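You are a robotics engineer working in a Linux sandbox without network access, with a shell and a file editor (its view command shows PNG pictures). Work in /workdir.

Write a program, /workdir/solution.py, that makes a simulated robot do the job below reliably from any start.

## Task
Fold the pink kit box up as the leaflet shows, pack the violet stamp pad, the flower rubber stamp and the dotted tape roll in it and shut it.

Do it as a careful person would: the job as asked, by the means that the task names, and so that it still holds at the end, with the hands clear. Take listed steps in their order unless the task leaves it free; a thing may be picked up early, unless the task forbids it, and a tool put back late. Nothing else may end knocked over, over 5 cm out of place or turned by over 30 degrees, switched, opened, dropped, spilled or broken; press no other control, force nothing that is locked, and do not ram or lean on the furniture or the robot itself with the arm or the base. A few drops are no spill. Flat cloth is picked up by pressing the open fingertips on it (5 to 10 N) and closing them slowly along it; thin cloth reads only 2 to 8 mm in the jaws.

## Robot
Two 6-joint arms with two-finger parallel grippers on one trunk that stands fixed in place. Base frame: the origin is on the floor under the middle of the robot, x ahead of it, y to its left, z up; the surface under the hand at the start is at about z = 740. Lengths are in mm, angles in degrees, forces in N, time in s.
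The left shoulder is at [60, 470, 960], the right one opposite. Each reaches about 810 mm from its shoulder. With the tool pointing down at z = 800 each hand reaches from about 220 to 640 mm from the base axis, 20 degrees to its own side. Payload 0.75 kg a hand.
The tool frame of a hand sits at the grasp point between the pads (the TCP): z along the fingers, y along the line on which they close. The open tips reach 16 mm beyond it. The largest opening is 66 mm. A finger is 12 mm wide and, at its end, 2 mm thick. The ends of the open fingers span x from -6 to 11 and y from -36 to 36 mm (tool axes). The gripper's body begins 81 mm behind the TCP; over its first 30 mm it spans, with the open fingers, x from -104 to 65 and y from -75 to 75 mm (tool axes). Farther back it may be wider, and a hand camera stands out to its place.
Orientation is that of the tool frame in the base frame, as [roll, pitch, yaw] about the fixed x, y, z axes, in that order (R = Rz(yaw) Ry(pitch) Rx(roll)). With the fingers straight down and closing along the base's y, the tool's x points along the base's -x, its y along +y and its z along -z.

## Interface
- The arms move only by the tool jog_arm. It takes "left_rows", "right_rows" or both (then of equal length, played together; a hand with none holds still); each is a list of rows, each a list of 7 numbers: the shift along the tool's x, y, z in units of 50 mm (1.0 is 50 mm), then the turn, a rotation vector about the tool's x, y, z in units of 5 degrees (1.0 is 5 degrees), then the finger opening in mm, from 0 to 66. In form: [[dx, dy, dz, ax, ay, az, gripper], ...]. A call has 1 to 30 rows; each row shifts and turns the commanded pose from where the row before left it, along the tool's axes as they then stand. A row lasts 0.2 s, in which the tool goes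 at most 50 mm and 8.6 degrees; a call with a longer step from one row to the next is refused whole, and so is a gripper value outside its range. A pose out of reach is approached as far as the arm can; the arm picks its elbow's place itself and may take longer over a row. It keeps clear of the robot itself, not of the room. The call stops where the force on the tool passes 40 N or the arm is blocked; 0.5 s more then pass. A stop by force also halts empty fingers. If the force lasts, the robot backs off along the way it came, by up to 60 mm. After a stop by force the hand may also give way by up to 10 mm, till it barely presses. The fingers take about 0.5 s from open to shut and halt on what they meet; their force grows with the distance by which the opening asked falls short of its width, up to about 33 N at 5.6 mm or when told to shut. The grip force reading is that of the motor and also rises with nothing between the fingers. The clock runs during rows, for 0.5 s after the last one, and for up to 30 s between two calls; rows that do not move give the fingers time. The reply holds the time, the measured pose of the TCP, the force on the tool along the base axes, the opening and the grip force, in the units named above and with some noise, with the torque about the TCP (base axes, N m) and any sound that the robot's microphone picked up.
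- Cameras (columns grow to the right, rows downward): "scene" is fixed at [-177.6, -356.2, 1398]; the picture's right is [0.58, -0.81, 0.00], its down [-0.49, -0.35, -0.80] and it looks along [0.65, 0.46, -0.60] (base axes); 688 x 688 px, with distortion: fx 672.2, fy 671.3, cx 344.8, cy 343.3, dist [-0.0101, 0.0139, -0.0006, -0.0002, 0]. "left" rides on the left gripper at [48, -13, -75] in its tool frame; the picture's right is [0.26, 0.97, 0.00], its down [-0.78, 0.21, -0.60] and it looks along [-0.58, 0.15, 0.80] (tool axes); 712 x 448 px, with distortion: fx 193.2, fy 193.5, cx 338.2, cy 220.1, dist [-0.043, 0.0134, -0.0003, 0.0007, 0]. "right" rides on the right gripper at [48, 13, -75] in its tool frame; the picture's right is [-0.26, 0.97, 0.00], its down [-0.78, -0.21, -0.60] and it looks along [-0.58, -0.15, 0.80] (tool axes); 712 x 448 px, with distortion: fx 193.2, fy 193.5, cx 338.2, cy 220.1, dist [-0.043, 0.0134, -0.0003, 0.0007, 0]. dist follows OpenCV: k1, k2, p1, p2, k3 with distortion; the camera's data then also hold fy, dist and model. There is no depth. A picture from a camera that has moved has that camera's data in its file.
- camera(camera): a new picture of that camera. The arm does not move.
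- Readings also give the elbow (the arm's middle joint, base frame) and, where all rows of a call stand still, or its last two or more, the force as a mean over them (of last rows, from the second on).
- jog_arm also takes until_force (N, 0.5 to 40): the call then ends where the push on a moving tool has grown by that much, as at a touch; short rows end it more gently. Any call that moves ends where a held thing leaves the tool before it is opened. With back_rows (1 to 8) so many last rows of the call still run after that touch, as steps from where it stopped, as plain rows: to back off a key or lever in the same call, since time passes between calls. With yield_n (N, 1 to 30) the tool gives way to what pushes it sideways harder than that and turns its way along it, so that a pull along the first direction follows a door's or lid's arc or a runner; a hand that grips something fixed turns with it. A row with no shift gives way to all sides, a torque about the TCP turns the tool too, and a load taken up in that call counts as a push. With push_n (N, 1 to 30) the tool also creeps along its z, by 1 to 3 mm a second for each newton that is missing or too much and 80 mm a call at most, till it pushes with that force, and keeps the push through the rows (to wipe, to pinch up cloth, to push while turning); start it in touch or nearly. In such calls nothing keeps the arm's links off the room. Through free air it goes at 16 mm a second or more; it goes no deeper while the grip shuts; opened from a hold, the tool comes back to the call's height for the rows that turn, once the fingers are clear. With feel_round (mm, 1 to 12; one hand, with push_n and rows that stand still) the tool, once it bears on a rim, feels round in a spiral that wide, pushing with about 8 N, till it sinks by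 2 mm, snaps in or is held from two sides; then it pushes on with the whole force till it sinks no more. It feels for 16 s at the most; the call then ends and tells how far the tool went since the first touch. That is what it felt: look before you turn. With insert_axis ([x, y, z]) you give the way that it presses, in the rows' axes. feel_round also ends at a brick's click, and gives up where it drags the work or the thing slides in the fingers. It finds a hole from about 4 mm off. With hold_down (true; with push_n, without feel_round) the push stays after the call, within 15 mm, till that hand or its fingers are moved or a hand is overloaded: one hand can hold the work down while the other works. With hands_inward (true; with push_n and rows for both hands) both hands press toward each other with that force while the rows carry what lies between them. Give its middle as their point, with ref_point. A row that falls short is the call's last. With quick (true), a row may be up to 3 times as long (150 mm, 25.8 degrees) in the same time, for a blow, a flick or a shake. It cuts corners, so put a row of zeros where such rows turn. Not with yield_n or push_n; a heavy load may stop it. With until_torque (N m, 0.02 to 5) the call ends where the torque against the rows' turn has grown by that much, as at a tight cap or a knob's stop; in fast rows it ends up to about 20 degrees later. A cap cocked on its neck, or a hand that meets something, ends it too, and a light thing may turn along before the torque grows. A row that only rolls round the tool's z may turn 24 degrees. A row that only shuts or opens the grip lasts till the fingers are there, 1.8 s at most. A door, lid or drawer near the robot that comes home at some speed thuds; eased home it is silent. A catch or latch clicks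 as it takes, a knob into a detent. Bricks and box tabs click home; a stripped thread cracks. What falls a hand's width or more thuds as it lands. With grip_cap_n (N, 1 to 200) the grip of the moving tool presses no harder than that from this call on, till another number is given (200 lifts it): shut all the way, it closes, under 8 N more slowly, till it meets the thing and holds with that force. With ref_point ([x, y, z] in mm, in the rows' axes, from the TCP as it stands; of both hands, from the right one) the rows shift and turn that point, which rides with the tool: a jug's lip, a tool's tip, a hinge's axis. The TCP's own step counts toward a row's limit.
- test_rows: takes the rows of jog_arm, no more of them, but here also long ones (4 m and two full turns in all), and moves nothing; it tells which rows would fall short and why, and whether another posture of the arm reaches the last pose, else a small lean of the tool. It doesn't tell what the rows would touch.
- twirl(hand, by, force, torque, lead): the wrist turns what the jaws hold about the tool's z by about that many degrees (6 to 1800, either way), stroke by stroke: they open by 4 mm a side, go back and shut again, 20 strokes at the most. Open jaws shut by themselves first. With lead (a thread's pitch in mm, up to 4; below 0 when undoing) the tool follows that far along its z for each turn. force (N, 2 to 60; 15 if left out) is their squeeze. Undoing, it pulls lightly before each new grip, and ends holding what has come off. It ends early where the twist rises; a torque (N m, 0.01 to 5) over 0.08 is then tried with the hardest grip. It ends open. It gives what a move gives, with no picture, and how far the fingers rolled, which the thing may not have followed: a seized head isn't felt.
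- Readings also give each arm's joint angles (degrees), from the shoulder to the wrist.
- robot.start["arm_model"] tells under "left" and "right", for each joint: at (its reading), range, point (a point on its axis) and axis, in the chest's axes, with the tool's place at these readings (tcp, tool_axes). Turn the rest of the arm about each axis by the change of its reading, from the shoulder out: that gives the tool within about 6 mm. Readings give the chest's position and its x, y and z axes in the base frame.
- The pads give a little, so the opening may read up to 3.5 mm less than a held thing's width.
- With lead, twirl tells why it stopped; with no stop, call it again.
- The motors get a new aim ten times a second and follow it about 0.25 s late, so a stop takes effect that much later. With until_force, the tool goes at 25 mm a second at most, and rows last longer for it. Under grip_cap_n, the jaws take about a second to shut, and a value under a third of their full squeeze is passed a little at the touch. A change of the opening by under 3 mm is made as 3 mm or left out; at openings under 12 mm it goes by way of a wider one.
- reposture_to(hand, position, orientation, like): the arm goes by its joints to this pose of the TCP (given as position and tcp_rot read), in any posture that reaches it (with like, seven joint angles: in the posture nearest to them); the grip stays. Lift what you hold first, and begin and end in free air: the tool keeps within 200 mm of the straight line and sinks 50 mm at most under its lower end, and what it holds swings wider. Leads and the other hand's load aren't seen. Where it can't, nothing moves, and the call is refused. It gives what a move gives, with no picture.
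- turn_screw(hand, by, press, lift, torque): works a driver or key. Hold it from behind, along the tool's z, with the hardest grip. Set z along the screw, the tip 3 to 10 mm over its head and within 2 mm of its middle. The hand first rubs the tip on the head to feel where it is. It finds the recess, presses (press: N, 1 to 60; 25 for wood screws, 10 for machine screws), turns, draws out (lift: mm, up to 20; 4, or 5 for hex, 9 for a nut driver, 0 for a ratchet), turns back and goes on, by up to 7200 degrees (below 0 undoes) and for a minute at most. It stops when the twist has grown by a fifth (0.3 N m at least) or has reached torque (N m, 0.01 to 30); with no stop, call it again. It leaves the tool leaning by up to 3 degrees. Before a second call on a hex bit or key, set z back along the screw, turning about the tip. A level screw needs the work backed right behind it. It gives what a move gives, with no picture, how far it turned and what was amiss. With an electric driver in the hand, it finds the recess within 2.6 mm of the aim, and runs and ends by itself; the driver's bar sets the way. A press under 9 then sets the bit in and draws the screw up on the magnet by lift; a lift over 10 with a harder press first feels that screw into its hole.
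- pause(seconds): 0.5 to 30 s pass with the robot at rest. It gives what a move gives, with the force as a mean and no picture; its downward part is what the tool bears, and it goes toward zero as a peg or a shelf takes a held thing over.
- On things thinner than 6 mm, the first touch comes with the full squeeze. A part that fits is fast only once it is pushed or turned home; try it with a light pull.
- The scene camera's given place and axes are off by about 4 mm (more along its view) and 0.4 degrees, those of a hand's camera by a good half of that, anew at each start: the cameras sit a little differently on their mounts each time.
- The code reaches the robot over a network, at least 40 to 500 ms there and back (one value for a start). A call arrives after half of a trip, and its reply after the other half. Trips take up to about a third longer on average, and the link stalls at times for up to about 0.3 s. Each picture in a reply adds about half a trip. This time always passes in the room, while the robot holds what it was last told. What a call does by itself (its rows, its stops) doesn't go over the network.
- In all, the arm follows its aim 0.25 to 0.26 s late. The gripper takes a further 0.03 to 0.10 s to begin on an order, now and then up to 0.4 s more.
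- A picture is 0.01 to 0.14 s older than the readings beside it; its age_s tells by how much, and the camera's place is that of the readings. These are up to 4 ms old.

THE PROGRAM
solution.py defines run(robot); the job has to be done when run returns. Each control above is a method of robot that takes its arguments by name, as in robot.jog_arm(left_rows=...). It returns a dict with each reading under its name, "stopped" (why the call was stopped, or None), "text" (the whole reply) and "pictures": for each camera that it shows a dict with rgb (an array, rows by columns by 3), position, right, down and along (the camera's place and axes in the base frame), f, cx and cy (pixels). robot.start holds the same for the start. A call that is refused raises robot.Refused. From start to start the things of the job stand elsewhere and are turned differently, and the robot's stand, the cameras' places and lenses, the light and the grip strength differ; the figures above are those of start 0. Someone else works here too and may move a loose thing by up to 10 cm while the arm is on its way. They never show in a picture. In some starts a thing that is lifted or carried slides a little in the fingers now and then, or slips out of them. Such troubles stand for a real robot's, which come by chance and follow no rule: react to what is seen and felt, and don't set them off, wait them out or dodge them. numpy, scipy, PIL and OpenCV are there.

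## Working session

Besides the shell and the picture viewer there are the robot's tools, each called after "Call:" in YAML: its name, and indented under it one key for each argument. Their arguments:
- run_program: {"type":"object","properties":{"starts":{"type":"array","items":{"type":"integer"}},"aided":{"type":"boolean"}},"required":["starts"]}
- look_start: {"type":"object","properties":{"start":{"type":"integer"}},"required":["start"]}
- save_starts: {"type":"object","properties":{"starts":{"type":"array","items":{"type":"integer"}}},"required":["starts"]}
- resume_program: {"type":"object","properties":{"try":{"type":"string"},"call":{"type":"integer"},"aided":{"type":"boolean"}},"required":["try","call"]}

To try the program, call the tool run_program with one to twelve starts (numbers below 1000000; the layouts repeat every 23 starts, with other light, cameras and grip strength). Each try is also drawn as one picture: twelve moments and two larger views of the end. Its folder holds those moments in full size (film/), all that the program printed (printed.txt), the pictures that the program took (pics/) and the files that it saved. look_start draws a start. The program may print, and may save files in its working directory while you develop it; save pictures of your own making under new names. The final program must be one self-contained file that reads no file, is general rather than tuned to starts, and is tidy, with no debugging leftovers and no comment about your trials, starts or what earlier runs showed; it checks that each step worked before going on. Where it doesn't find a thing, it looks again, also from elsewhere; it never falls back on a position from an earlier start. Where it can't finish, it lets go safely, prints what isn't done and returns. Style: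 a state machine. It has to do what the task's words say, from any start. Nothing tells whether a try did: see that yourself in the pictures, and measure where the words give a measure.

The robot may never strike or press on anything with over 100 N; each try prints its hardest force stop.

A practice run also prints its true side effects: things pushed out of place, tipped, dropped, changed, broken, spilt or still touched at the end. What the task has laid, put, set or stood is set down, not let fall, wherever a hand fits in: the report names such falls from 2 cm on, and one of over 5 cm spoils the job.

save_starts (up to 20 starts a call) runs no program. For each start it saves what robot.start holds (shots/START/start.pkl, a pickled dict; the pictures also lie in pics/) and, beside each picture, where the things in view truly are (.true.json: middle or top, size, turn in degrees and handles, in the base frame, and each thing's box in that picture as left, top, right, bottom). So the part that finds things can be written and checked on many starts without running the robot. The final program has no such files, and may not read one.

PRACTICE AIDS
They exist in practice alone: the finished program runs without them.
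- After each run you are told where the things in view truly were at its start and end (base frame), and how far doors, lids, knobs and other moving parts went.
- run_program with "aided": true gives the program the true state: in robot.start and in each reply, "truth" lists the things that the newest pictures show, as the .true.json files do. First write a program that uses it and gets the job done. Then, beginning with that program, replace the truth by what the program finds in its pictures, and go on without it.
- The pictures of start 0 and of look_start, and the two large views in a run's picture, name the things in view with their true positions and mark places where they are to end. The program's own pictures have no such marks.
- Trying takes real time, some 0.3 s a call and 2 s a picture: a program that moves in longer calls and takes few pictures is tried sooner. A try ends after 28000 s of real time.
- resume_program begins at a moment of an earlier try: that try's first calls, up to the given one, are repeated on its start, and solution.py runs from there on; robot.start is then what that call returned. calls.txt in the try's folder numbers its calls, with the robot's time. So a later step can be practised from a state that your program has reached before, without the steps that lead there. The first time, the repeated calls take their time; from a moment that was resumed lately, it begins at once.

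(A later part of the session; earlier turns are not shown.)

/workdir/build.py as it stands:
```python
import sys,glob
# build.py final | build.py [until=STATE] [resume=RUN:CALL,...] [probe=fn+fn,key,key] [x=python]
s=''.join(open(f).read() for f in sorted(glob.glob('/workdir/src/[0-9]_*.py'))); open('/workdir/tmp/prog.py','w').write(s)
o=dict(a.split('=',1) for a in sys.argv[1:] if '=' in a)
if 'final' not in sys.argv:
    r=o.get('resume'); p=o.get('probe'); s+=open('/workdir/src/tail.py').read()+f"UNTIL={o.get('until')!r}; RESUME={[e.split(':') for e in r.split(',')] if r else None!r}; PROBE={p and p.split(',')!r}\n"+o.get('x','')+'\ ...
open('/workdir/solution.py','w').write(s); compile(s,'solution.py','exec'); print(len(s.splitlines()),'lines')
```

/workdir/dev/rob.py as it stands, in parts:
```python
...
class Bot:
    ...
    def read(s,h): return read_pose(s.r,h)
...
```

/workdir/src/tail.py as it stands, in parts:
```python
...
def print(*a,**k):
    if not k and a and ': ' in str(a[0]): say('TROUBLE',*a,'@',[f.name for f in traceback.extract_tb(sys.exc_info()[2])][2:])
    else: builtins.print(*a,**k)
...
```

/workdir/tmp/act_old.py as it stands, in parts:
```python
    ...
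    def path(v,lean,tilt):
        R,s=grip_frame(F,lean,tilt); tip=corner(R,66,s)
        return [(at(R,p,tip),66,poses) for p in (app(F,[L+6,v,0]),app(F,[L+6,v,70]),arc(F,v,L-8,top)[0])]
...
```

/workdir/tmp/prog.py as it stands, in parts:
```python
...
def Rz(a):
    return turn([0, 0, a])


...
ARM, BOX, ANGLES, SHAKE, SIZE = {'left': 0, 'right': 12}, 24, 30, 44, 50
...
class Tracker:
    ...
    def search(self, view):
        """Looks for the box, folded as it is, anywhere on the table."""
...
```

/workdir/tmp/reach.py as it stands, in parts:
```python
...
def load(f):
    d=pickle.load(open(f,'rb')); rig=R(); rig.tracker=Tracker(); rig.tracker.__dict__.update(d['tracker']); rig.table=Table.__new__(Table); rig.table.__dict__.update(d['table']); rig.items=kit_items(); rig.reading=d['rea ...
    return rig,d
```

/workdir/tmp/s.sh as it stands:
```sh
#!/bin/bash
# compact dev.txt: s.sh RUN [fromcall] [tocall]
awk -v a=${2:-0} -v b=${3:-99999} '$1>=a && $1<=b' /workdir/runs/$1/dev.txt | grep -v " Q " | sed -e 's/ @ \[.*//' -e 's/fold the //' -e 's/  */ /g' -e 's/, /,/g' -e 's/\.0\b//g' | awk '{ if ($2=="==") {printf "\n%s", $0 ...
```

```bash
cd /workdir && cat src/6_job.py; cat src/tail.py; cat tmp/x2.py
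```

```text
# ---------------------------------------------------------------- the states of the job

# For each side wall: the spots that it is seen from, how it is pried (inset, place along the crease, side) and swept
# (place, lean, tilt, side), the angles that it is taken to at first and at most, its least and wanted set, and where
# the box is held.
SIDES = {
    'right side': dict(seen=[(0, 0), (125, 0)], pry=(11, 45, 1), sweep=(45, 5, 10, -1), tops=(140, 143), sets=(81, 84),
                       held=[('base', x, y) for x in (-30, 0) for y in (-50, -25)]),
    'left side': dict(seen=[(0, 0), (-125, 0)], pry=(11, -45, -1), sweep=(-45, 10, 0, -1), tops=(134, 141),
                      sets=(77, 81), held=[('base', x, y) for x in (30, 0) for y in (-50, -25)]),
}
# For the wings and the flap: the spot that each is seen from, its grips, and its angles and sets as above.
LID_PARTS = {
    'left wing': dict(seen=(-70, 150), grips=list(product([-221], (-90, -98, -82), (-68, -76))),
                      tops=(151, 159), sets=(85, 91)),
    'right wing': dict(seen=(70, 150), grips=list(product([221], (90, 98, 82), (68, 76))),
                       tops=(151, 159), sets=(85, 91)),
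    'flap': dict(seen=(0, 170), grips=list(product([13], (10, -5), (45, 50, 55, 60))),
                 tops=(118, 128), sets=(62, 73)),
}
CALIBRATION = [((340, 110, 940), 50, 0, 0), ((400, 30, 880), 60, 25, 50),
               ((330, 60, 870), 80, 20, -50), ((420, 100, 860), 30, 10, 0)]


def balance(rig, view):
    """Sets a camera's white balance so that the card has its known colour."""
    card = view.paint(rig.tracker.camera(view), outlines(rig.tracker.poses())) * (view.card > .5)
    pixels = view.rgb[card > 0]
    colour = np.median(pixels[pixels[:, 1] <= max(np.percentile(pixels[:, 1], 20), 225)], axis=0)
    rig.gains[view.hand] = rig.gains[view.hand] * CARD_COLOUR * colour.sum() / colour


def survey(rig):
    """Finds the blank, learns the arms' errors from it, and maps the table."""
    park(rig, *HANDS)
    views = []
    for hand, way in ('left', 1), ('right', -1):
        view = find_box(rig, hand, fingers=True)
        balance(rig, view)
        for (x, y, z), toward, tilt, roll in CALIBRATION:
            middle = np.clip(app(rig.tracker.box(), MIDDLE)[1] - 90, 0, 70)
            travel(rig, hand, pose(pointing(-toward * way, tilt, roll * way), [x, y * way + middle, z]), 66)
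            if not rig.tracker.update(rig.snap(hand), fingers=True):
                find_box(rig, hand, fingers=True)
        for x, y in (300, 170), (500, 170), (430, 340):
            views.append(look_down(rig, hand, np.array([x, y * way, TABLE]), [0, 1, 0], 320))
            rig.tracker.update(views[-1])
        park(rig, hand)
    inspect(rig, 'left', [MIDDLE[:2]], 1, 330)
    rig.table = Table(rig.tracker, views)


def fold_side(rig, name):
    """Folds a side wall up until it stays at its angle."""
    way, top = SIDES[name], None
    (first, most), (least, wanted) = way['tops'], way['sets']
    for attempt in range(8):
        inspect(rig, 'left', way['seen'], 0, 220, {name: (0, 105)})
        angle = rig.angle(name)
        if angle >= least or top == most and angle > least - 7:
            return
        bring_to(rig, name)
        if angle < (20 if top else 9):
            pry(rig, 'left', attempt, name, *way['pry'])
            top = None
        else:
            top = min(top + (wanted - angle) / KEEPS, most) if top and angle > 60 else first
            sweep(rig, 'left', name, *way['sweep'], top, way['held'])
    raise Trouble(f'the {name} does not stay up')


def fold_ear(rig, name, wanted):
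    """Turns an ear inward until it stays at about the wanted angle."""
    hand, side, part, panel = ('left', -1, 'back ears', 'front wall') if 'back' in name else (
        'right', 1, 'front', 'back wall')
    for _ in range(3):
        inspect(rig, hand, [(0, -40 * side)], 0, 240, {name: (0, 90), PANELS[name][0]: (60, 96)})
        if rig.angle(name) > wanted - 12:
            return
        bring_to(rig, part)
        twist_ear(rig, hand, name, side, wanted / KEEPS, [(panel, x, 105 * side) for x in (0, -40, 40)])
    raise Trouble(f'the {name} does not stay in')


def fold_front(rig):
    """Raises the front wall and rolls the wall top and inner wall over the ears until the tabs click."""
    seen = [(0, -50), (0, -150)], 1, 240
    for attempt in range(10):
        if rig.clicks:
            rig.tracker.expect_all(LOCKED, 1)
        if rig.angle('front wall') > 20:
            inspect(rig, 'right', *seen, {'front wall': (0, 90), 'inner wall': (0, 100)})
        if rig.angle('front wall') > (70 if rig.clicks else 78):
            rig.tracker.expect_all(LOCKED, 1)
            inspect(rig, 'right', *seen)
            click_tabs(rig, 'right')
            if rig.clicks:
                return park(rig, 'right')
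            continue
        flat = rig.angle('front wall') <= 20
        if flat:
            rig.tracker.expect('inner wall', 0, .01)
            inspect(rig, 'right', *seen, {'wall top': (0, 30)})
        bring_to(rig, 'front')
        if flat and rig.angle('wall top') < 7:
            pry(rig, 'right', attempt, 'wall top', 7, 0, -1, top=35)
        else:
            roll_front(rig, 'right', ROLL if flat else reroll(*map(rig.angle, lineage('inner wall'))))
            lock_front(rig, 'right')
    raise Trouble('the tabs do not click')


def inspect_lid(rig):
    inspect(rig, 'left', [(0, 70)], 1, 330, {'back wall': (0, 90), 'lid': (-6, 6)})


def raise_back(rig):
    """Stands the back wall up with the lid on it. The flap is eased off the table so that a fingertip gets under."""
    missed = False
    for attempt in range(8):
        inspect_lid(rig)
        if rig.angle('back wall') > 33:
            return
        flat = rig.angle('back wall') + .7 * rig.angle('lid') < 5
        if flat:
            rig.tracker.expect_all({'back wall': 0, 'lid': 0}, .01)
            inspect(rig, 'left', [(0, 165), (0, 280)], 1, 220, {'flap': (0, 60)})
            bring_to(rig, 'lid')
        if flat and rig.angle('flap') < (20 if missed else 9):
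            pry(rig, 'left', attempt, 'flap', 18, 0, 1)
            missed = False
        else:
            sweep(rig, 'left', 'back wall', 0, 35, 0, 1, 100, FLOOR_SPOTS)
            missed = True
    raise Trouble('the back wall does not stay up')


def fold_lid_part(rig, name):
    """Folds a wing or the flap of the raised lid in until it stays at its angle."""
    way, top = LID_PARTS[name], None
    (first, most), (least, wanted) = way['tops'], way['sets']
    for _ in range(5):
        inspect_lid(rig)
        inspect(rig, 'left', [way['seen'], (0, 70)], 1, 330, {name: (-10, 105)})
        angle = rig.angle(name)
        if angle >= least or top == most and angle > least - 7:
            return
        top = min(top + (wanted - angle) / KEEPS, most) if top and angle > 50 else first
        twist_lid_part(rig, 'left', name, way['grips'], top)
    raise Trouble(f'the {name} does not stay in')


def pack(rig):
    """Puts the items in the box, side by side, and sees that each lies in its place, in doubt at a second look."""
    for _ in range(8):
        view = inspect(rig, 'right', [(0, -10)], 0, 250)
        due = [item for item in rig.items if not (sight_item(rig, item, view, 2000) and is_packed(rig, item))]
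        for item in sorted(due, key=lambda item: item.place is None or not floor_under(rig, item.place)):
            find_items(rig, [item])
            if not is_packed(rig, item):
                box, yaws = rig.tracker.box(), (90, 270) if item.size[0] > 50 or item.size[1] < 30 else (0, 180)
                move_item(rig, item, app(box, [*item.slot, 0]), [yaw_of(box) + yaw for yaw in yaws], 68)
                break
        else:
            return
    raise Trouble('the items do not lie in their places')


def lid_slope(rig):
    """Measures by how many degrees the lid stands open; when it is nearly shut, also from low at its sides."""
    inspect(rig, 'right', [(0, 40), (-110, 0)], 1, 300, {'lid': (0, 90), 'back wall': (24, 90)})
    if rig.angle('back wall') + rig.angle('lid') > 164:
        rig.tracker.expect('back wall', SHUT['back wall'], 1)
        inspect(rig, 'right', [(-160, 0), (150, 0)], 0, 180, {'lid': (72, 96)})
    return 180 - rig.angle('back wall') - rig.angle('lid')


def shut(rig):
    """Brings the lid over with its wings inside the side walls, tucks the flap in and presses the lid home."""
    for _ in range(3):
        slope = lid_slope(rig)
        if slope < 4.5:
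            return
        if slope > 16:
            steady(rig, 'right')
            back, lid = get_behind_lid(rig, 'left')
            push_lid(rig, 'left', (back, lid), (90, min(lid + 4, 49)), (90, 51))
            tuck(rig, 'right')
            push_lid(rig, 'left', (90, 77), (90, 90))
            rig.tracker.expect_all(SHUT, 2)
            press_lid(rig, 'left')
        else:
            rig.tracker.expect_all(SHUT, 2)
            hold(rig, 'right', [('lid', x, 228) for x in (0, -30)], [(rig.aim('left'), 66)], force=8)
            press_lid(rig, 'right')
    raise Trouble('the lid does not stay shut')


def let_go(rig):
    """Takes the load off both hands, frees the fingers and draws the hands back, the one that holds the box last."""
    for hand in sorted(HANDS, key=lambda hand: hand == rig.holder):
        for _ in range(3):
            try:
                T = rig.now(hand)
                if T[2, 3] < above_all(rig, hand, T)[2, 3]:
                    rig.go(hand, T)
                    if rig.opening(hand) > rig.arms[hand].grip + 1:
                        rig.jaws(hand, 24 if rig.opening(hand) < 5 else 66)
                    rig.go(hand, up(T @ pose(p=[0, 0, -20]), 10), step=8)
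                park(rig, hand)
                break
            except Trouble:
                continue


# state: what it does, with what; each leads to the next
STATES = {
    'survey': (survey,),
    'place the blank': (bring_to, 'right side'),
    'fold the right side': (fold_side, 'right side'),
    'fold the left side': (fold_side, 'left side'),
    'fold the right back ear': (fold_ear, 'right back ear', 88),
    'fold the left back ear': (fold_ear, 'left back ear', 88),
    'fold the right front ear': (fold_ear, 'right front ear', 77),
    'fold the left front ear': (fold_ear, 'left front ear', 88),
    'fold the front': (fold_front,),
    'raise the back wall': (raise_back,),
    'fold the left wing': (fold_lid_part, 'left wing'),
    'fold the right wing': (fold_lid_part, 'right wing'),
    'fold the flap': (fold_lid_part, 'flap'),
    'pack the items': (pack,),
    'shut the lid': (shut,),
}
TRIES = 7


def work(rig, state):
    """Runs the state machine from the given state on."""
    names, troubles = list(STATES) + ['done'], Counter()
    while state != 'done':
        action, *arguments = STATES[state]
        before = rig.tracker.x.copy(), rig.tracker.P.copy()
        try:
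            action(rig, *arguments)
            state = names[names.index(state) + 1]
        except (Trouble, rig.robot.Refused) as trouble:
            print(f'{state}: {trouble}')
            let_go(rig)
            rig.tracker.restore_arms(*before)       # pictures of a step that went wrong may have misled
            troubles[state] += 1
            if troubles[state] == TRIES:
                print('Not done:', ', '.join(names[names.index(state):-1]))
                return
    let_go(rig)
    print('The box is folded, packed and shut.')


def run(robot):
    work(Rig(robot), 'survey')


# ======== DEV ONLY
import pickle, time, traceback, builtins, functools
LOG=[]; OUT=open('dev.txt','w'); G={'calls':0,'truth':{},'depth':0,'t':0}
def say(*a): print(G['calls'],*a,file=OUT,flush=True)
def short(n): return ''.join(w[0] for w in n.split())
def tname(n): return n.replace('pink kit box ','').replace('lid wing','wing').replace('lid flap','flap')
class Spy:
    def __init__(s,robot): s.robot=robot; s.start=robot.start; s.Refused=robot.Refused
    def __getattr__(s,name):
        def call(**kw):
            if G['calls']>MAXC: raise SystemExit
            r=getattr(s.robot,name)(**kw); G['calls']+=1; G['t']=r.get('time',G['t'])
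            if name=='camera':
                G['truth']={tname(t['name']):t for t in r.get('truth',[])}
                cv2.imwrite(f'c{G["calls"]:04d}.jpg',r['pictures'][kw['camera']]['rgb'][...,::-1],[1,97,cv2.IMWRITE_JPEG_SAMPLING_FACTOR,cv2.IMWRITE_JPEG_SAMPLING_FACTOR_444])
            else:
                if r['stopped']: say('STOP',r['stopped'][:70])
                for l in r['text'].splitlines():
                    if l.startswith('heard'): say(l[:60])
                LOG.append(dict(call=G['calls'],r={k:v for k,v in r.items() if k not in('pictures','truth')}))
            return r
        return call
def wrap_fn(owner,name,after):
    f=getattr(owner,name) if owner else globals()[name]
    @functools.wraps(f)
    def g(*a,**k):
        out=f(*a,**k); after(out,*a,**k); return out
    setattr(owner,name,g) if owner else globals().__setitem__(name,g)
def overlay(tr,v,name):
    im=np.uint8(255*np.clip(v.rgb[...,::-1]/255,0,1)**.8)
    for P in outlines(tr.poses()): cv2.polylines(im,[np.int32(project(v.lens,tr.camera(v),P)*16)],True,(255,80,0),1,cv2.LINE_AA,4)
    cv2.imwrite(name,im)
_update=Tracker.update
def update(tr,v,fingers=False):
    e=dict(call=G['calls'],hand=v.hand,lens={k:x for k,x in v.lens.items() if k!='rgb'},r=G['rig'].reading,gains=G['rig'].gains[v.hand],x=tr.x.copy(),P=tr.P.copy(),truth=G['truth'])
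    e['r']={k:x for k,x in e['r'].items() if k not in('pictures','truth')}
    ok=_update(tr,v,fingers); LOG.append(e); overlay(tr,v,f'v{G["calls"]:04d}.jpg')
    if v.fit<.7: say('fit',v.hand,round(v.fit,2))
    return ok
Tracker.update=update
def tru(n): return G['truth'].get(n,{}).get('now')
def after_inspect(v,rig,hand,spot,axis,d,hinges=None):
    b=rig.tracker.box(); t=G['truth'].get('pink kit box')
    say(' insp',[int(x) for x in (*b[:2,3],yaw_of(b))],'' if hinges or not t else (*t['centre'][:2],t['yaw']),*[f'{short(n)} {rig.angle(n):.0f}/{tru(n)}' for n in hinges or {}])
wrap_fn(None,'inspect',after_inspect)
wrap_fn(None,'pry',lambda ok,rig,*a,**k:say(' pry'))
wrap_fn(None,'sweep',lambda _,rig,hand,name,*a:say(' sweep',round(a[4])))
wrap_fn(None,'move_item',lambda h,rig,item,goal,*a:say(' moved',item.name,h,np.round(goal[:2])))
FULL={'stamp pad':'violet stamp pad','rubber stamp':'flower rubber stamp','tape roll':'dotted tape roll'}
def after_find(out,item,view,*a):
    t=G['truth'].get(FULL[item.name]); LOG.append(dict(call=G['calls'],item=item.name,out=out,camera=a[0],lens={k:x for k,x in view.lens.items() if k!='rgb'},gains=G['rig'].gains[view.hand],truth=t))
    if out[0]>.1 and (not t or out[0]<.4 or out[2]!=item.flat_size or norm(out[1][:2]-t['centre'][:2])>14): say(' item?',item.name,round(out[0],2),np.round(out[1]),out[2][2],t and (t['centre'],t['yaw'],t['tilt']))
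wrap_fn(Item,'find',after_find)
_choose=choose
def choose(options,rating,cost,purpose):
    o=_choose(options,rating,cost,purpose); m=rating(*o)
    if m<.3: say(' tight',purpose,np.array(o).tolist(),round(m,2))
    return o
def print(*a,**k):
    if not k and a and ': ' in str(a[0]): say('TROUBLE',*a,'@',[f.name for f in traceback.extract_tb(sys.exc_info()[2])][2:])
    else: builtins.print(*a,**k)
import sys
def probe(rig,tag,cams=('right',)):
    t={}
    for c in cams: rig.robot.camera(camera=c); t.update(G['truth'])
    r=rig.reading
    say(' P',tag,*[f"{short(n)}={e['now']:.0f}" for n,e in sorted(t.items()) if 'now' in e and any(k in n for k in PROBE[1:])],*[f"{h[0]}:F{np.round(r[h+'_ft_force']).astype(int).tolist()}m{np.round(rig.miss(h)).astype(int).tolist()}g{r[h+'_gripper_width']:.0f}" for h in PROBEH])
_follow=Rig.follow
def follow(rig,hand,path,**o):
    if PROBE and any(f.name in PROBE[0].split('+') for f in traceback.extract_stack()[-3:-1]) and len(path)>2:
        for i in range(0,len(path),CHUNK): _follow(rig,hand,path[i:i+CHUNK],**o); probe(rig,i+CHUNK,PROBEC)
    else: _follow(rig,hand,path,**o)
Rig.follow=follow
_play=Rig.play
def play(rig,tracks,*a,**o):
    _play(rig,tracks,*a,**o); st=[f.name for f in traceback.extract_stack()]
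    for fns,keys in PLAYP:
        hit=[n for n in st if n in fns.split('+')]
        if hit and not {'travel','park','inspect','touch','settle'}&set(st) and ('push_lid' not in hit or 'shut' in st):
            rig.robot.camera(camera='scene'); t=G['truth']; r=rig.reading; b=t.get('pink kit box')
            say(' Q',hit[-1],*[f"{short(n)}={e['now']:.0f}" for n,e in sorted(t.items()) if 'now' in e and any(k in n for k in keys.split(','))],b and np.round(b['centre'][:2]).astype(int).tolist(),*[f"{h[0]}:F{np.round(r[h+'_ft_force']).astype(int).tolist()}m{np.round(rig.miss(h)).astype(int).tolist()}" for h in tracks],'g%.1f'%rig.opening('right')); break
Rig.play=play
HELD=0; PLAYP=[]; MAXC=1700; BORROW=None; STATE=None
CHUNK=4; PROBEH=('right',); PROBEC=('scene','right')
def staged(name,f):
    def g(rig,*a):
        if name==UNTIL: raise KeyboardInterrupt
        robot,rig.robot=rig.robot,None; rig.reading={k:x for k,x in rig.reading.items() if k not in('pictures','truth')}
        pickle.dump(dict(rig.__dict__,state=name,arms={h:x.__dict__ for h,x in rig.arms.items()},tracker=rig.tracker.__dict__,table=rig.table and rig.table.__dict__,items=[(i.place,i.size) for i in rig.items]),open(f'm{G["calls"]}.pkl','wb')); rig.robot=robot
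        say('==',name,round(G['t'])); f(rig,*a)
    return g
for _n,(_f,*_a) in STATES.items(): STATES[_n]=(staged(_n,_f),*_a)
def run(robot):
    rig=G['rig']=Rig(Spy(robot)); state='survey'
    if RESUME:
        ds=[(pickle.load(open(f'/workdir/runs/{r}/m{c}.pkl','rb')),int(c)) for r,c in RESUME]
        d,G['calls']=min(ds,key=lambda e:abs(e[0]['reading']['time']-robot.start['time'])); state=d.pop('state'); d.pop('robot')
        for h,x in d.pop('arms').items(): rig.arms[h].__dict__.update(x)
        rig.tracker.__dict__.update(d.pop('tracker')); t=d.pop('table')
        if t: rig.table=Table.__new__(Table); rig.table.__dict__.update(t)
        for i,(p,s) in zip(rig.items,d.pop('items')): i.place,i.size=p,s
        rig.__dict__.update(d); say('resumed')
        state=STATE or state
        if BORROW:
            rig.reading=robot.start; rig.arms={h:Arm(h,robot.start) for h in HANDS}; t={}
            for c in ('scene','left','right'): rig.robot.camera(camera=c); t.update(G['truth'])
            b=t['pink kit box']; rig.tracker.place(flat_pose(*b['centre'][:2],b['yaw'],0)); rig.tracker.loosen(3)
            for n in HINGES:
                if n in t: rig.tracker.expect(n,t[n]['now'],1 if t[n]['now']>3 else .01)
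            say('borrowed',*[f"{short(n)}={e['now']:.0f}" for n,e in sorted(t.items()) if 'now' in e]); state=BORROW
            for h in HANDS[HELD:]: rig.go(h,up(rig.aim(h),8),up(rig.aim(h),4*(not HELD)),free=True)
    try: work(rig,state)
    except KeyboardInterrupt: staged(UNTIL+' ',lambda r:None)(rig); d=pickle.load(open(f'm{G["calls"]}.pkl','rb')); d['state']=UNTIL; pickle.dump(d,open(f'm{G["calls"]}.pkl','wb'))
    except SystemExit: say('ABORT')
    except Exception: say(traceback.format_exc()[-600:]); raise
    finally: pickle.dump(LOG,open('log.pkl','wb'))
def trial(rig):
    global clasp, travel
    arm=rig.arms['left']; arm.grip=0; arm.push=DOWN*18; arm.command=arm.command_for(arm.goal,arm.push); rig.holder='left'; rig.arms['right'].grip=0
    F=rig.tracker.crease('front wall'); want=pose(p=F[:3,0]*12)@roll_path(F,ROLL)[0][0]; now=rig.now('right')
    say('OFF',np.round(F[:3,:3].T@(app(now,PAD)-app(want,PAD)),1),np.round(deg(turn_of(now[:3,:3]@want[:3,:3].T)),1),np.round(F[:3,:3],1).tolist())
    d=app(now,PAD)-app(want,PAD); rig.tracker.place(pose(p=d*[1,1,0])@rig.tracker.box())
    keep=clasp,travel; clasp=travel=lambda *a:None; rig.see=lambda *a:None
    try: roll_front(rig,'right',ROLL)
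    finally: clasp,travel=keep; del rig.see
    lock_front(rig,'right')
STATES={'trial':(trial,)}; TRIES=1; BORROW='trial'; HELD=1; CHUNK=4; PROBEC=('scene',)
```

```bash
cd /workdir && sed -n '/^class Tracker/,/^class Table/p' src/2_vision.py | head -260; W=500 tmp/s.sh 082_start127 395 470
```

```text
class Tracker:
    """A Kalman filter that fits the card's and the fingers' outlines to the pictures."""

    def __init__(self):
        self.x, self.postures = np.zeros(SIZE), {}
        self.x[BOX:BOX + 3] = 400, 100, TABLE + HALF
        arm = [*rad([1.5, 1.5, 1.5, 3, 3, 3]), 2.5, 2.5, 3, *rad([.2] * 3)]
        self.P = np.diag(np.array(arm * 2 + [30, 30, .3, 1e-4, 1e-4, rad(6)] + [1e-4] * 20) ** 2)

    def box(self, x=None):
        b = (self.x if x is None else x)[BOX:ANGLES]
        return pose(Rz(b[5]) @ Ry(b[4]) @ Rx(b[3]), b[:3])

    def angles(self, x=None):
        return dict(zip(HINGES, deg((self.x if x is None else x)[ANGLES:SHAKE])))

    def poses(self, x=None):
        return panel_poses(self.box(x), self.angles(x))

    def crease(self, name):
        return crease(self.poses(), name)

    def offsets(self, hand):
        return self.x[ARM[hand]:ARM[hand] + 6]

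    def reset(self, i, value, sigma):
        self.x[i] = value
        self.P[i, :] = self.P[:, i] = 0
        self.P[i, i] = sigma ** 2

    def expect(self, name, angle, sigma):
        self.reset(ANGLES + HINGES.index(name), rad(angle), rad(sigma))

    def expect_all(self, angles, sigma):
        for name, angle in angles.items():
            self.expect(name, angle, sigma)

    def place(self, box):
        self.x[[BOX, BOX + 1, BOX + 5]] = box[0, 3], box[1, 3], rad(yaw_of(box))

    def loosen(self, shift):
        """Allows for the box having slid by about so much."""
        free = [BOX, BOX + 1, BOX + 5]
        self.P[free, free] += np.array([shift, shift, rad(shift / 3)]) ** 2

    def restore_arms(self, x, P):
        """Goes back to an earlier estimate of the arms' errors."""
        self.x[:BOX] = x[:BOX]
        self.P[:BOX] = self.P[:, :BOX] = 0
        self.P[:BOX, :BOX] = P[:BOX, :BOX]
        self.loosen(5)

    def true_pose(self, hand, q, tool, x=None):
        errors = (self.x if x is None else x)[ARM[hand]:ARM[hand] + 6]
        return fk(hand, q + errors) @ inv(fk(hand, q)) @ tool

    def mount(self, view, x):
        errors = x[ARM[view.hand] + 6:ARM[view.hand] + 12]
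        return pose(p=errors[:3]) @ view.mount @ pose(turn(errors[3:]))

    def camera(self, view, x=None):
        x = self.x if x is None else x
        shake = pose(turn(x[SHAKE + 3:]), x[SHAKE:SHAKE + 3])
        return self.true_pose(view.hand, view.q, view.tool, x) @ self.mount(view, x) @ shake

    def finger_edges(self, view, x, reach):
        """Measures the fingers' edges: sensitivities, pixel errors and weights."""
        rows = []
        for side, (a, b, count) in product((-1, 1), FINGER_EDGES):
            a, b, core = [np.array([p[0], side * (p[1] + view.opening / 2), p[2]]) for p in (a, b, (3, 1, 0))]
            rows += [(a + t * (b - a), unit(b - a), core) for t in np.linspace(.07, .97, count)]
        points, tangents, cores = [np.array(column) for column in zip(*rows)]
        camera, first = self.mount(view, x), ARM[view.hand] + 6
        pixels, normals, slopes = edge_pixels(view, camera, points, tangents)
        sign = np.sign((normals * (pixels - project(view.lens, camera, cores))).sum(1))[:, None]
        places = np.arange(-reach - 1.5, reach + 1.6, .5)
        light = sample(view.light, pixels[:, None] + (normals * sign)[:, None] * places[:, None])
        errors, strength = peaks((light[:, 4:] - light[:, :-4]) / (light[:, :-4] + 30), places[2:-2])
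        J = -edge_rows(camera, points, slopes * sign, twists(lambda y: self.mount(view, y), x, range(first, first + 6)))
        ok = strength > .35
        return J[ok], errors[ok], np.full(ok.sum(), 3.)

    def skyline(self, view, x):
        """The card's edge points that should be seen against something else."""
        camera, poses = self.camera(view, x), self.poses(x)
        T = np.array([poses[name] for name in NAMES])[EDGE_PANEL]
        middle = np.einsum('nij,nj->ni', T[:, :3, :3], EDGE_POINT) + T[:, :3, 3]
        outward, face = np.einsum('nij,nj->ni', T[:, :3, :3], EDGE_NORMAL), T[:, :3, 2]
        sight, tangents = camera[:3, 3] - middle, np.cross(face, outward)
        lift = face * (HALF * np.sign((sight * face).sum(1)) * ((sight * outward).sum(1) <= 0))[:, None]
        points, beyond = middle + lift, np.cross(tangents, sight)
        beyond *= (np.sign((beyond * (outward + lift)).sum(1)) / (norm(beyond, axis=1) + 1e-9))[:, None]
        pixels, normals, slopes = edge_pixels(view, camera, points, tangents)
        sign = np.where((slopes * beyond).sum(1) < 0, -1, 1)[:, None]
        ok = ((pixels > 4) & (pixels < np.array(view.light.shape[::-1]) - 5)).all(1)
        ok &= sight @ camera[:3, 2] < -.35 * norm(sight, axis=1)
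        for gap in (np.full(len(ok), 2.), np.maximum(4 / (norm(slopes, axis=1) + 1e-9), 4)):
            ok[ok] = ~hidden(poses, camera[:3, 3], points[ok] + beyond[ok] * gap[ok, None])
        return [a[ok] for a in (points, pixels, normals * sign, slopes * sign, EDGE_PANEL, EDGE_NUMBER)]

    def card_edges(self, view, x, sigmas):
        """Measures the card's edges: sensitivities, pixel errors, weights, tolerances; and how many are due."""
        points, pixels, normals, slopes, panel, number = self.skyline(view, x)
        if len(points) < 10:
            return np.zeros((0, SIZE)), ZERO[:0], ZERO[:0], ZERO[:0], 0
        own, poses = [*range(ARM[view.hand], ARM[view.hand] + 12), *range(SHAKE, SIZE)], self.poses(x)
        J = edge_rows(self.box(x), points, slopes, twists(self.box, x, range(BOX, ANGLES)))
        J -= edge_rows(self.camera(view, x), points, slopes, twists(lambda y: self.camera(view, y), x, own))
        for j, name in enumerate(HINGES):
            F = crease(poses, name)
            J[:, ANGLES + j] = CARRIES[panel, j] * (np.cross(points - F[:3, 3], F[:3, 1]) * slopes).sum(1)
        reach = np.clip(sigmas * np.sqrt(((J @ self.P) * J).sum(1)), 2.5, 40)[:, None]
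        places = np.arange(-np.ceil(reach.max()) - 2, np.ceil(reach.max()) + 2.1, .5)
        line = pixels[:, None] + normals[:, None] * places[:, None]
        pink, dark, places = sample(view.pink, line), sample(view.dark, line, 0), places[2:-2]
        inner, outer = pink[:, :-4], pink[:, 4:]
        void = (dark[:, :-4] + dark[:, 4:] > 0) | (inner < .01) | (outer > .03) | (np.abs(places) > reach + 1)
        errors, strength = peaks(np.where(void, 0, inner - outer) * (1 - .3 * np.abs(places) / (reach + 1)), places)
        ok = strength > .03
        weights = 4 / (1 + np.bincount(number[ok], minlength=number.max() + 1)[number] / 4)
        due = (~dark[:, 2:-2][:, np.abs(places) < 2.6].any(1)).sum()
        return J[ok], errors[ok], weights[ok], np.maximum(reach[ok, 0] / 5, .5), due

    def update(self, view, fingers=False):
        """Takes a picture in if the model can be fitted to it, and tells whether it could."""
        joints = np.arange(6) + ARM[view.hand]
        moved = np.abs(view.q - self.postures.get(view.hand, view.q + 1)).max()
        self.P[joints, joints] += rad(.25) ** 2 * min(moved / .5, 1)
        self.postures[view.hand] = view.q
        for i, sigma in enumerate([.3] * 3 + [rad(.08)] * 3):
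            self.reset(SHAKE + i, 0, sigma)
        x = self.x
        for _ in range(3):
            x, information, view.fit = self.fit(view, x, fingers)
            if view.fit > .85:
                break
        if view.fit < .5:
            return False
        P = np.linalg.inv(information)
        self.x, self.P = x, (P + P.T) / 2
        return True

    def fit(self, view, x, fingers):
        """A robust fit from x on, in ever narrower searches; also gives the share of the edges that it meets."""
        prior = np.linalg.inv(self.P)
        for k, sigmas in enumerate((3, 2.5, 1.7, 1.2, .8, .5, .3, .15, .05)):
            J, errors, weights, tolerance, due = self.card_edges(view, x, sigmas)
            count, power, step = len(errors), 1 if k < 4 else 2, np.zeros(SIZE)
            if fingers:
                more = self.finger_edges(view, x, max(2, 12 - 2 * k))
                J, errors, weights = [np.r_[a, b] for a, b in zip((J, errors, weights), more)]
                tolerance = np.r_[tolerance, np.full(len(errors) - count, max(.5, 2.5 - .5 * k))]
            for _ in range(8):
                w = weights * (.5 / tolerance / (1 + ((errors - J @ step) / tolerance) ** 2)) ** power
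                information = J.T @ (J * w[:, None]) + prior
                step = np.linalg.solve(information, J.T @ (w * errors) - prior @ (x - self.x))
            x = x + step
        return x, information, (np.abs(errors - J @ step)[:count] < 1.2).sum() / max(due, 25)

    def search(self, view):
        """Looks for the box, folded as it is, anywhere on the table."""
        seen, found = view.from_above(self.camera(view), view.card, TABLE + HALF), []
        seen, half = np.pad(seen, 80), 80
        for yaw in range(0, 360, 5):
            shapes = outlines(panel_poses(flat_pose(PLAN_X[half], PLAN_Y[half], yaw, 0), self.angles()))
            card = on_plan(shapes)[:2 * half + 1, :2 * half + 1]
            template = card - .7 * (~card & (distance_to(card) < 24))
            _, top, _, (j, i) = cv2.minMaxLoc(cv2.matchTemplate(np.float32(seen), np.float32(template), cv2.TM_CCORR))
            found.append((top, PLAN_X[i], PLAN_Y[j], yaw))
        self.place(flat_pose(*max(found)[1:], 0))

    def match(self, views, hinges):
        """Moves the box and the given hinges (name: range) till the model covers the pictures' pink."""
        cameras, count = [self.camera(view) for view in views], len(hinges)
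        free = [BOX, BOX + 1, BOX + 5] + [ANGLES + HINGES.index(name) for name in hinges]
        low, high = rad(np.reshape(list(hinges.values()), (count, 2))).T

        def state(values):
            x = self.x.copy()
            x[free] = *values[:3], *np.clip(values[3:], low, high)
            return x

        def cover(values):
            x = state(values)
            change = norm((x - self.x)[BOX:BOX + 2]) + np.abs(deg(x - self.x)[BOX + 5:SHAKE]).sum()
            shapes = outlines(self.poses(x))
            return sum(total_under(v.card, v.paint(c, shapes)) for v, c in zip(views, cameras)) - 1.5 * change
        grid = list(product(*[np.arange(a, b + .01, rad(3 * count)) for a, b in zip(low, high)]))
        fits = [climb(cover, self.x[free], [12, 12, rad(4)] + [rad(4)] * count, 4)]
        for start in (self.x[free], fits[0][0]) if hinges else ():
            start = max((np.r_[start[:3], angles] for angles in grid), key=cover)
            fits.append(climb(cover, start, [12, 12, rad(4)] + [rad(4)] * count, 4))
        x = state(max(fits, key=lambda fit: fit[1])[0])
        self.place(self.box(x))
        self.loosen(4)
        for name in hinges:
            self.expect(name, self.angles(x)[name], 4)

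    def has_moved(self, view):
        """Whether the picture's pink puts the box somewhere else."""
        before = self.x.copy(), self.P.copy()
        self.match([view], {})
        shift = norm((self.x - before[0])[BOX:BOX + 2])
        self.x, self.P = before
        return shift > 9


# ---------------------------------------------------------------- the table and the things to pack

class Table:
awk: fatal: cannot open file `/workdir/runs/082_start127/dev.txt' for reading: No such file or directory
```

```bash
cd /workdir && ls runs/082_start127/v04[0-4]*.jpg runs/082_start130/v04[6-9]*.jpg runs/082_start130/v05[0-2]*.jpg; grep -n "front" runs/082_start130/dev.txt | head; ls runs/082_start127 | head -20
```

```text
calls.txt
film
film.png
pics
printed.txt
solution.pyls: cannot access 'runs/082_start127/v04[0-4]*.jpg': No such file or directory
ls: cannot access 'runs/082_start130/v04[6-9]*.jpg': No such file or directory
ls: cannot access 'runs/082_start130/v05[0-2]*.jpg': No such file or directory
grep: runs/082_start130/dev.txt: No such file or directory
```

```bash
cd /workdir && ls -d runs/0[67]* runs/08* | tr '\n' ' '; echo; ls runs/082_start127/pics | sed -n '60,110p' | tr '\n' ' '; echo; W=300 tmp/s.sh 083_start127 400 490
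```

```text
runs/060_start43 runs/060_start46 runs/060_start47 runs/060_start48 runs/060_start49 runs/060_start50 runs/060_start51 runs/060_start52 runs/060_start53 runs/060_start57 runs/060_start59 runs/060_start61 runs/063_start61 runs/064_start47 runs/064_start62 runs/064_start63 runs/064_start64 runs/064_start65 runs/064_start66 runs/064_start67 runs/064_start68 runs/064_start69 runs/064_start70 runs/064_start71 runs/064_start72 runs/065_start1004 runs/065_start1007 runs/065_start1011 runs/065_start61 runs/065_start68 runs/065_start73 runs/065_start74 runs/065_start76 runs/065_start78 runs/065_start84 runs/065_start87 runs/065_start91 runs/066_start100 runs/066_start101 runs/066_start102 runs/066_start103 runs/066_start104 runs/066_start105 runs/066_start106 runs/066_start107 runs/066_start108 runs/066_start109 runs/066_start110 runs/066_start111 runs/067_start108 runs/068_start108 runs/069_start108 runs/070_start108 runs/071_start108 runs/072_start108 runs/073_start108 runs/074_start108 runs/075_start108 runs/076_start40 runs/076_start41 runs/076_start42 runs/076_start44 runs/076_start45 runs/076_start54 runs/076_start55 runs/076_start56 runs/076_start58 runs/076_start60 runs/077_start112 runs/077_start113 runs/077_start114 runs/077_start115 runs/077_start116 runs/077_start117 runs/077_start118 runs/077_start119 runs/077_start120 runs/077_start121 runs/077_start122 runs/077_start123 runs/078_start1013 runs/078_start1023 runs/078_start1030 runs/079_start1027 runs/079_start1034 runs/080_start116 runs/081_start116 runs/082_start124 runs/082_start125 runs/082_start126 runs/082_start127 runs/082_start128 runs/082_start129 runs/082_start130 runs/082_start131 runs/082_start132 runs/082_start133 runs/082_start134 runs/082_start135 runs/083_start127 runs/083_start130 runs/084_start127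 
129_left.png 132_left.json 132_left.png 135_left.json 135_left.png 156_left.json 156_left.png 158_left.json 158_left.png 169_left.json 169_left.png 200_left.json 200_left.png 202_left.json 202_left.png 204_left.json 204_left.png 206_left.json 206_left.png 209_right.json 209_right.png 212_left.json 212_left.png 220_right.json 220_right.png 236_left.json 236_left.png 240_left.json 240_left.png 257_left.json 257_left.png 259_left.json 259_left.png 270_left.json 270_left.png 292_left.json 292_left.png 294_left.json 294_left.png 297_left.json 297_left.png 307_left.json 307_left.png 324_left.json 324_left.png 326_left.json 326_left.png 337_left.json 337_left.png 353_left.json 353_left.png 
 | [394,-57,-1] lfe 86/87.7 ls 84/81.1
406 == front 1048 | [396,-57,-2] wt -0/-0 |427 pry | [399,-50,-1] wt 13/7.5 |466 heard: click,click | [398,-49,0] fw 88/89.5 iw 97/99.6 | [397,-50,0] (403,-51,-1)
483 == raise the back wall 1190
```

```bash
cd /workdir && cat > tmp/a1.py <<'EOF'
import pickle,glob,sys,re,numpy as np
sys.path.insert(0,'/workdir/tmp')
from prog import *
for run in sorted(glob.glob('/workdir/runs/06[045]_*')+glob.glob('/workdir/runs/07[689]_*')+glob.glob('/workdir/runs/08[03]_*')):
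    try: L=pickle.load(open(run+'/log.pkl','rb')); txt=open(run+'/dev.txt').read()
    except Exception as e: continue
    m=re.search(r'(\d+) == fold the front',txt); n=re.search(r'(\d+) == raise the back',txt)
    if not m or not n: continue
    a,b=int(m.group(1)),int(n.group(1))
    U=[e for e in L if 'lens' in e and 'x' in e]
    idx=[i for i,e in enumerate(U) if a<e['call']<=b and e['hand']=='left']
    if not idx: continue
    i=idx[-1]
    if not U[i]['truth'] or 'pink kit box' not in U[i]['truth'] or 'pink kit box' not in U[i+1]['truth']: continue
    t0,t1=U[i]['truth']['pink kit box'],U[i+1]['truth']['pink kit box']
    x0,x1,x2=U[i]['x'],U[i+1]['x'],U[i+2]['x']
    yaw=t0['yaw']; R=Rz(x1[BOX+5])[:2,:2]
    dt=R.T@(np.array(t1['centre'][:2])-t0['centre'][:2])
    print(run[14:],U[i+1]['call'],'true shift',np.round(dt,1),'dyaw',round(t1['yaw']-t0['yaw'],1),'| est shift by left see',np.round(R.T@(x1-x0)[BOX:BOX+2],1),'by right see',np.round(R.T@(x2-x1)[BOX:BOX+2],1),round(deg(x2-x1)[BOX+5],1))
EOF
python3 build.py final >/dev/null; cmp solution.py tmp/solution_082.py; python3 tmp/a1.py
```

```text
060_start43 682 true shift [0. 0.] dyaw 0.0 | est shift by left see [1.6 0. ] by right see [-1.6 -0.1] -0.1
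060_start46 702 true shift [0. 0.] dyaw 0.0 | est shift by left see [ 1.6 -2.8] by right see [-2.6  3.4] -0.2
060_start48 661 true shift [0. 0.] dyaw 0.0 | est shift by left see [0.2 0.1] by right see [-1.2  0.3] -0.2
060_start49 687 true shift [0. 0.] dyaw 0.0 | est shift by left see [-0.  0.] by right see [-0.7  1.1] -0.2
060_start50 660 true shift [0. 0.] dyaw 0.0 | est shift by left see [0.  0.1] by right see [-1.5  0.6] -0.2
060_start51 668 true shift [0. 0.] dyaw 0.0 | est shift by left see [ 1.7 -0.1] by right see [-0.2  1.2] -0.1
060_start52 667 true shift [0. 0.] dyaw 0.0 | est shift by left see [-3.   1.5] by right see [ 0.8 -0.2] 0.3
060_start53 641 true shift [0. 0.] dyaw 0.0 | est shift by left see [ 0.1 -2.9] by right see [-2.3  3. ] -0.2
060_start57 656 true shift [0. 0.] dyaw 0.0 | est shift by left see [-0.1 -1.4] by right see [-1.4  1.2] -0.2
060_start59 886 true shift [0. 0.] dyaw 0.0 | est shift by left see [ 1.6 -1.5] by right see [-2.   2.3] -0.3
064_start47 955 true shift [0. 0.] dyaw 0.0 | est shift by left see [ 0.1 -0.1] by right see [-0.7 -0.3] -0.2
064_start62 653 true shift [0. 0.] dyaw 0.0 | est shift by left see [ 0.1 -1.4] by right see [-1.6  1.3] -0.2
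064_start63 723 true shift [0. 0.] dyaw 0.0 | est shift by left see [-3.1 -1.4] by right see [-0.6  1. ] 0.0
064_start64 861 true shift [0. 0.] dyaw 0.0 | est shift by left see [-0.2 -1.2] by right see [-0.1 -0.8] -0.4
064_start65 691 true shift [0. 0.] dyaw 0.0 | est shift by left see [ 0.3 -0.1] by right see [-1.7  0.3] -0.5
064_start66 752 true shift [0. 0.] dyaw 0.0 | est shift by left see [-1.7  0.3] by right see [-0.8  0.2] 0.2
064_start67 676 true shift [0. 0.] dyaw 0.0 | est shift by left see [0.  0.1] by right see [0.6 0.3] -0.2
064_start69 680 true shift [0. 0.] dyaw 0.0 | est shift by left see [ 1.4 -2.6] by right see [-3.1  3.1] -0.1
064_start70 662 true shift [0. 0.] dyaw 0.0 | est shift by left see [ 1.7 -0.2] by right see [-1.   0.1] -0.3
064_start71 692 true shift [0. 0.] dyaw 0.0 | est shift by left see [0.1 0.1] by right see [-0.6  1. ] -0.1
064_start72 691 true shift [0. 0.] dyaw 0.0 | est shift by left see [ 0.  -2.9] by right see [-1.4  2.6] -0.3
065_start1004 741 true shift [0. 0.] dyaw 0.0 | est shift by left see [-4.6  0. ] by right see [ 1.3 -0.4] 0.3
065_start1007 694 true shift [0. 0.] dyaw 0.0 | est shift by left see [ 0.4 -1.5] by right see [-0.3  0.6] -0.1
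065_start1011 693 true shift [0. 0.] dyaw 0.0 | est shift by left see [-3.1  0.2] by right see [-0.4  0.6] -0.4
065_start61 760 true shift [0. 0.] dyaw 0.0 | est shift by left see [-1.5  0.1] by right see [-2.2  1.9] -0.2
065_start68 692 true shift [0. 0.] dyaw 0.0 | est shift by left see [-0.9  0.1] by right see [ 1.6 -1.3] 0.3
065_start73 666 true shift [0. 0.] dyaw 0.0 | est shift by left see [0.1 0. ] by right see [-1.5  1.1] -0.3
065_start74 733 true shift [0. 0.] dyaw 0.0 | est shift by left see [-1.5 -1.4] by right see [-0.9  1.5] -0.5
065_start76 660 true shift [0. 0.] dyaw 0.0 | est shift by left see [ 1.7 -2.9] by right see [-2.1  3.1] -0.3
065_start78 727 true shift [0. 0.] dyaw 0.0 | est shift by left see [ 1.8 -1.6] by right see [-2.5  1.3] -0.3
065_start84 684 true shift [0. 0.] dyaw 0.0 | est shift by left see [-3.1 -1.3] by right see [-0.4  0.9] 0.0
065_start87 645 true shift [0. 0.] dyaw 0.0 | est shift by left see [-1.4 -1.4] by right see [ 1.6 -0.6] 0.1
065_start91 665 true shift [0. 0.] dyaw 0.0 | est shift by left see [-4.7 -0. ] by right see [-1.   0.9] -0.2
076_start40 437 true shift [-1. -0.] dyaw -1.0 | est shift by left see [ 1.9 -1.7] by right see [ 1.5 20.3] -0.1
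076_start41 422 true shift [-3.9 -1.3] dyaw -1.0 | est shift by left see [ 0.7 -1.6] by right see [ 7.6 21.5] -0.3
076_start42 480 true shift [-2. -2.] dyaw -1.0 | est shift by left see [ 0.5 -0.7] by right see [-0.7 12.3] -0.3
076_start44 433 true shift [-4.9 -2.2] dyaw -1.0 | est shift by left see [-0.7 -1.2] by right see [ 0.5 12.6] 0.3
076_start45 452 true shift [-5.8 -3.4] dyaw -1.0 | est shift by left see [-0.9  0.3] by right see [16.5 17. ] 0.5
076_start54 450 true shift [-3.9 -1.2] dyaw 0.0 | est shift by left see [-0.6  0. ] by right see [ 4.9 14.6] 1.4
076_start55 469 true shift [-3.  -1.1] dyaw -1.0 | est shift by left see [-1.6 -0.5] by right see [ 6.  20.1] 0.5
076_start56 448 true shift [-2.9 -2.2] dyaw 0.0 | est shift by left see [-1.5 -0.9] by right see [ 4.7 19.2] 0.5
076_start60 456 true shift [-1.9 -2.1] dyaw 0.0 | est shift by left see [-0.7  0. ] by right see [7.1 4.7] 0.7
080_start116 436 true shift [-1.9 -1.1] dyaw -1.0 | est shift by left see [ 2.6 -4. ] by right see [ 1.9 27.2] 0.4
083_start127 444 true shift [-1.9 -4.1] dyaw 0.0 | est shift by left see [-1.8 -0.8] by right see [3.6 4.1] 1.7
083_start130 508 true shift [0. 0.] dyaw 0.0 | est shift by left see [ 1.9 -0.6] by right see [11.7 23.6] 0.9
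```

```bash
cd /workdir && sed -n '/^class View/,/^class Tracker/p' src/2_vision.py | head -120; cat tmp/reach.py | head -30
```

```text
class View:
    """A hand camera's picture with the arm's readings, and the hues that tell things apart. What is dark may be
    a hand in front of the card, unless it lies above the fingers and the other hand is away."""

    def __init__(self, hand, picture, reading, gains, alone=False):
        self.hand, self.lens = hand, picture
        U, _, V = np.linalg.svd(np.stack([picture['right'], picture['down'], picture['along']], 1))
        self.q, self.tool = read_joints(reading, hand), read_pose(reading, hand)
        self.mount = inv(self.tool) @ pose(U @ V, picture['position'])
        self.opening = reading[hand + '_gripper_width']
        self.rgb = unclipped(cv2.GaussianBlur(picture['rgb'].astype(np.float32), (0, 0), .6)) * np.float32(gains)
        total = self.rgb.sum(-1)
        self.light = total / 3
        self.red = (self.rgb[..., 0] - self.rgb[..., 1]) / (total + 20)
        self.warm = (self.rgb[..., 1] - self.rgb[..., 2]) / (total + 20)
        lit = self.light[np.abs(self.red) > .04]
        self.level = np.percentile(lit, 70) if len(lit) > 50 else 120
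        dark = (self.light < .5 * self.level) & (np.abs(self.red - .005) < .045) | (self.light < .25 * self.level)
        self.dark = cv2.dilate(cv2.morphologyEx(np.uint8(dark), cv2.MORPH_OPEN, np.ones((3, 3))), np.ones((3, 3)))
        self.pink = self.red - np.maximum(self.warm - .06, 0)
        pink = self.red - np.maximum(self.warm - .045, 0) - np.maximum(-self.warm - .04, 0)
        unknown = self.dark > 0
        unknown[:int(picture['cy'] - .5 * picture['f']) * alone] = False
        self.card = np.clip((pink - .035) / .04, -1, 1) * ~unknown      # 1 card, -1 not, 0 unknown

    def paint(self, camera, shapes):
        mask = np.zeros(self.light.shape, np.uint8)
        for points in shapes:
            cv2.fillPoly(mask, [np.round(project(self.lens, camera, points) * 16).astype(np.int32)], 1, shift=4)
        return mask

    def from_above(self, camera, layer, height):
        """A layer of the picture laid out on the plan; 0 where it is out of view or seen too flat."""
        points = np.dstack([PLAN, np.full(PLAN.shape[:2], height)])
        pixels = project(self.lens, camera, points).astype(np.float32)
        steep = norm(PLAN - camera[:2, 3], axis=-1) < 2 * (camera[2, 3] - height)
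        return cv2.remap(layer.astype(np.float32), pixels[..., 0], pixels[..., 1], cv2.INTER_LINEAR) * steep


def total_under(layer, mask):
    return cv2.mean(layer, mask)[0] * cv2.countNonZero(mask)


# ---------------------------------------------------------------- tracking the box and the arms' errors

# The state: six joint errors and six camera errors for each arm, the box's place and turn, the hinges,
# and the shake of the one picture.
ARM, BOX, ANGLES, SHAKE, SIZE = {'left': 0, 'right': 12}, 24, 30, 44, 50
FINGER_EDGES = [((-1.6, .2, 16), (-23.7, 6.3, -45), 14), ((7.9, 4.1, 16), (16.4, 21.2, -25), 12),
                ((0, .1, 16.3), (6, .1, 16.3), 3)]
CARRIES = np.array([[hinge in lineage(name) for hinge in HINGES] for name in NAMES])


def edge_samples():
    """Points along the panels' edges, with their outward normals, panels and edge numbers."""
    rows = []
    for k, name in enumerate(NAMES):
        corners = np.array(PANELS[name][3], float)
        for j, (a, b) in enumerate(zip(corners, np.roll(corners, -1, 0))):
            length = norm(b - a)
            for t in np.linspace(3 / length, 1 - 3 / length, int(length / 5) if length >= 8 else 0):
                rows.append(([*(a + t * (b - a)), 0], unit([b[1] - a[1], a[0] - b[0], 0]), k, 20 * k + j))
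    return [np.array(column) for column in zip(*rows)]


EDGE_POINT, EDGE_NORMAL, EDGE_PANEL, EDGE_NUMBER = edge_samples()


def twists(frame, x, states):
    """Small motions of frame(x), in its own axes, per unit of each listed state."""
    back, out = inv(frame(x)), np.zeros((6, SIZE))
    for i in states:
        D = back @ frame(x + 1e-5 * np.eye(SIZE)[i])
        out[:, i] = np.array([*D[:3, 3], D[2, 1], D[0, 2], D[1, 0]]) / 1e-5
    return out


def edge_rows(frame, points, slopes, motions):
    """How far edges that are fixed in the frame move in the picture as the frame makes these motions."""
    return np.c_[slopes @ frame[:3, :3], np.cross(points - frame[:3, 3], slopes) @ frame[:3, :3]] @ motions


def edge_pixels(view, camera, points, tangents):
    """Pixels of edge points, the edges' normals there, and pixels moved along them per mm."""
    pixels = project(view.lens, camera, points)
    G = np.stack([project(view.lens, camera, points + .01 * e) - pixels for e in np.eye(3)], -1) / .01
    t = np.einsum('nij,nj->ni', G, tangents)
    normals = np.c_[t[:, 1], -t[:, 0]] / (norm(t, axis=1)[:, None] + 1e-12)
    return pixels, normals, np.einsum('ni,nij->nj', normals, G)


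class Tracker:
import prog, pickle, sys
from prog import *
from multiprocessing import Pool
class R(Rig):
    def __init__(s): pass
def load(f):
    d=pickle.load(open(f,'rb')); rig=R(); rig.tracker=Tracker(); rig.tracker.__dict__.update(d['tracker']); rig.table=Table.__new__(Table); rig.table.__dict__.update(d['table']); rig.items=kit_items(); rig.reading=d['reading']
    return rig,d
```

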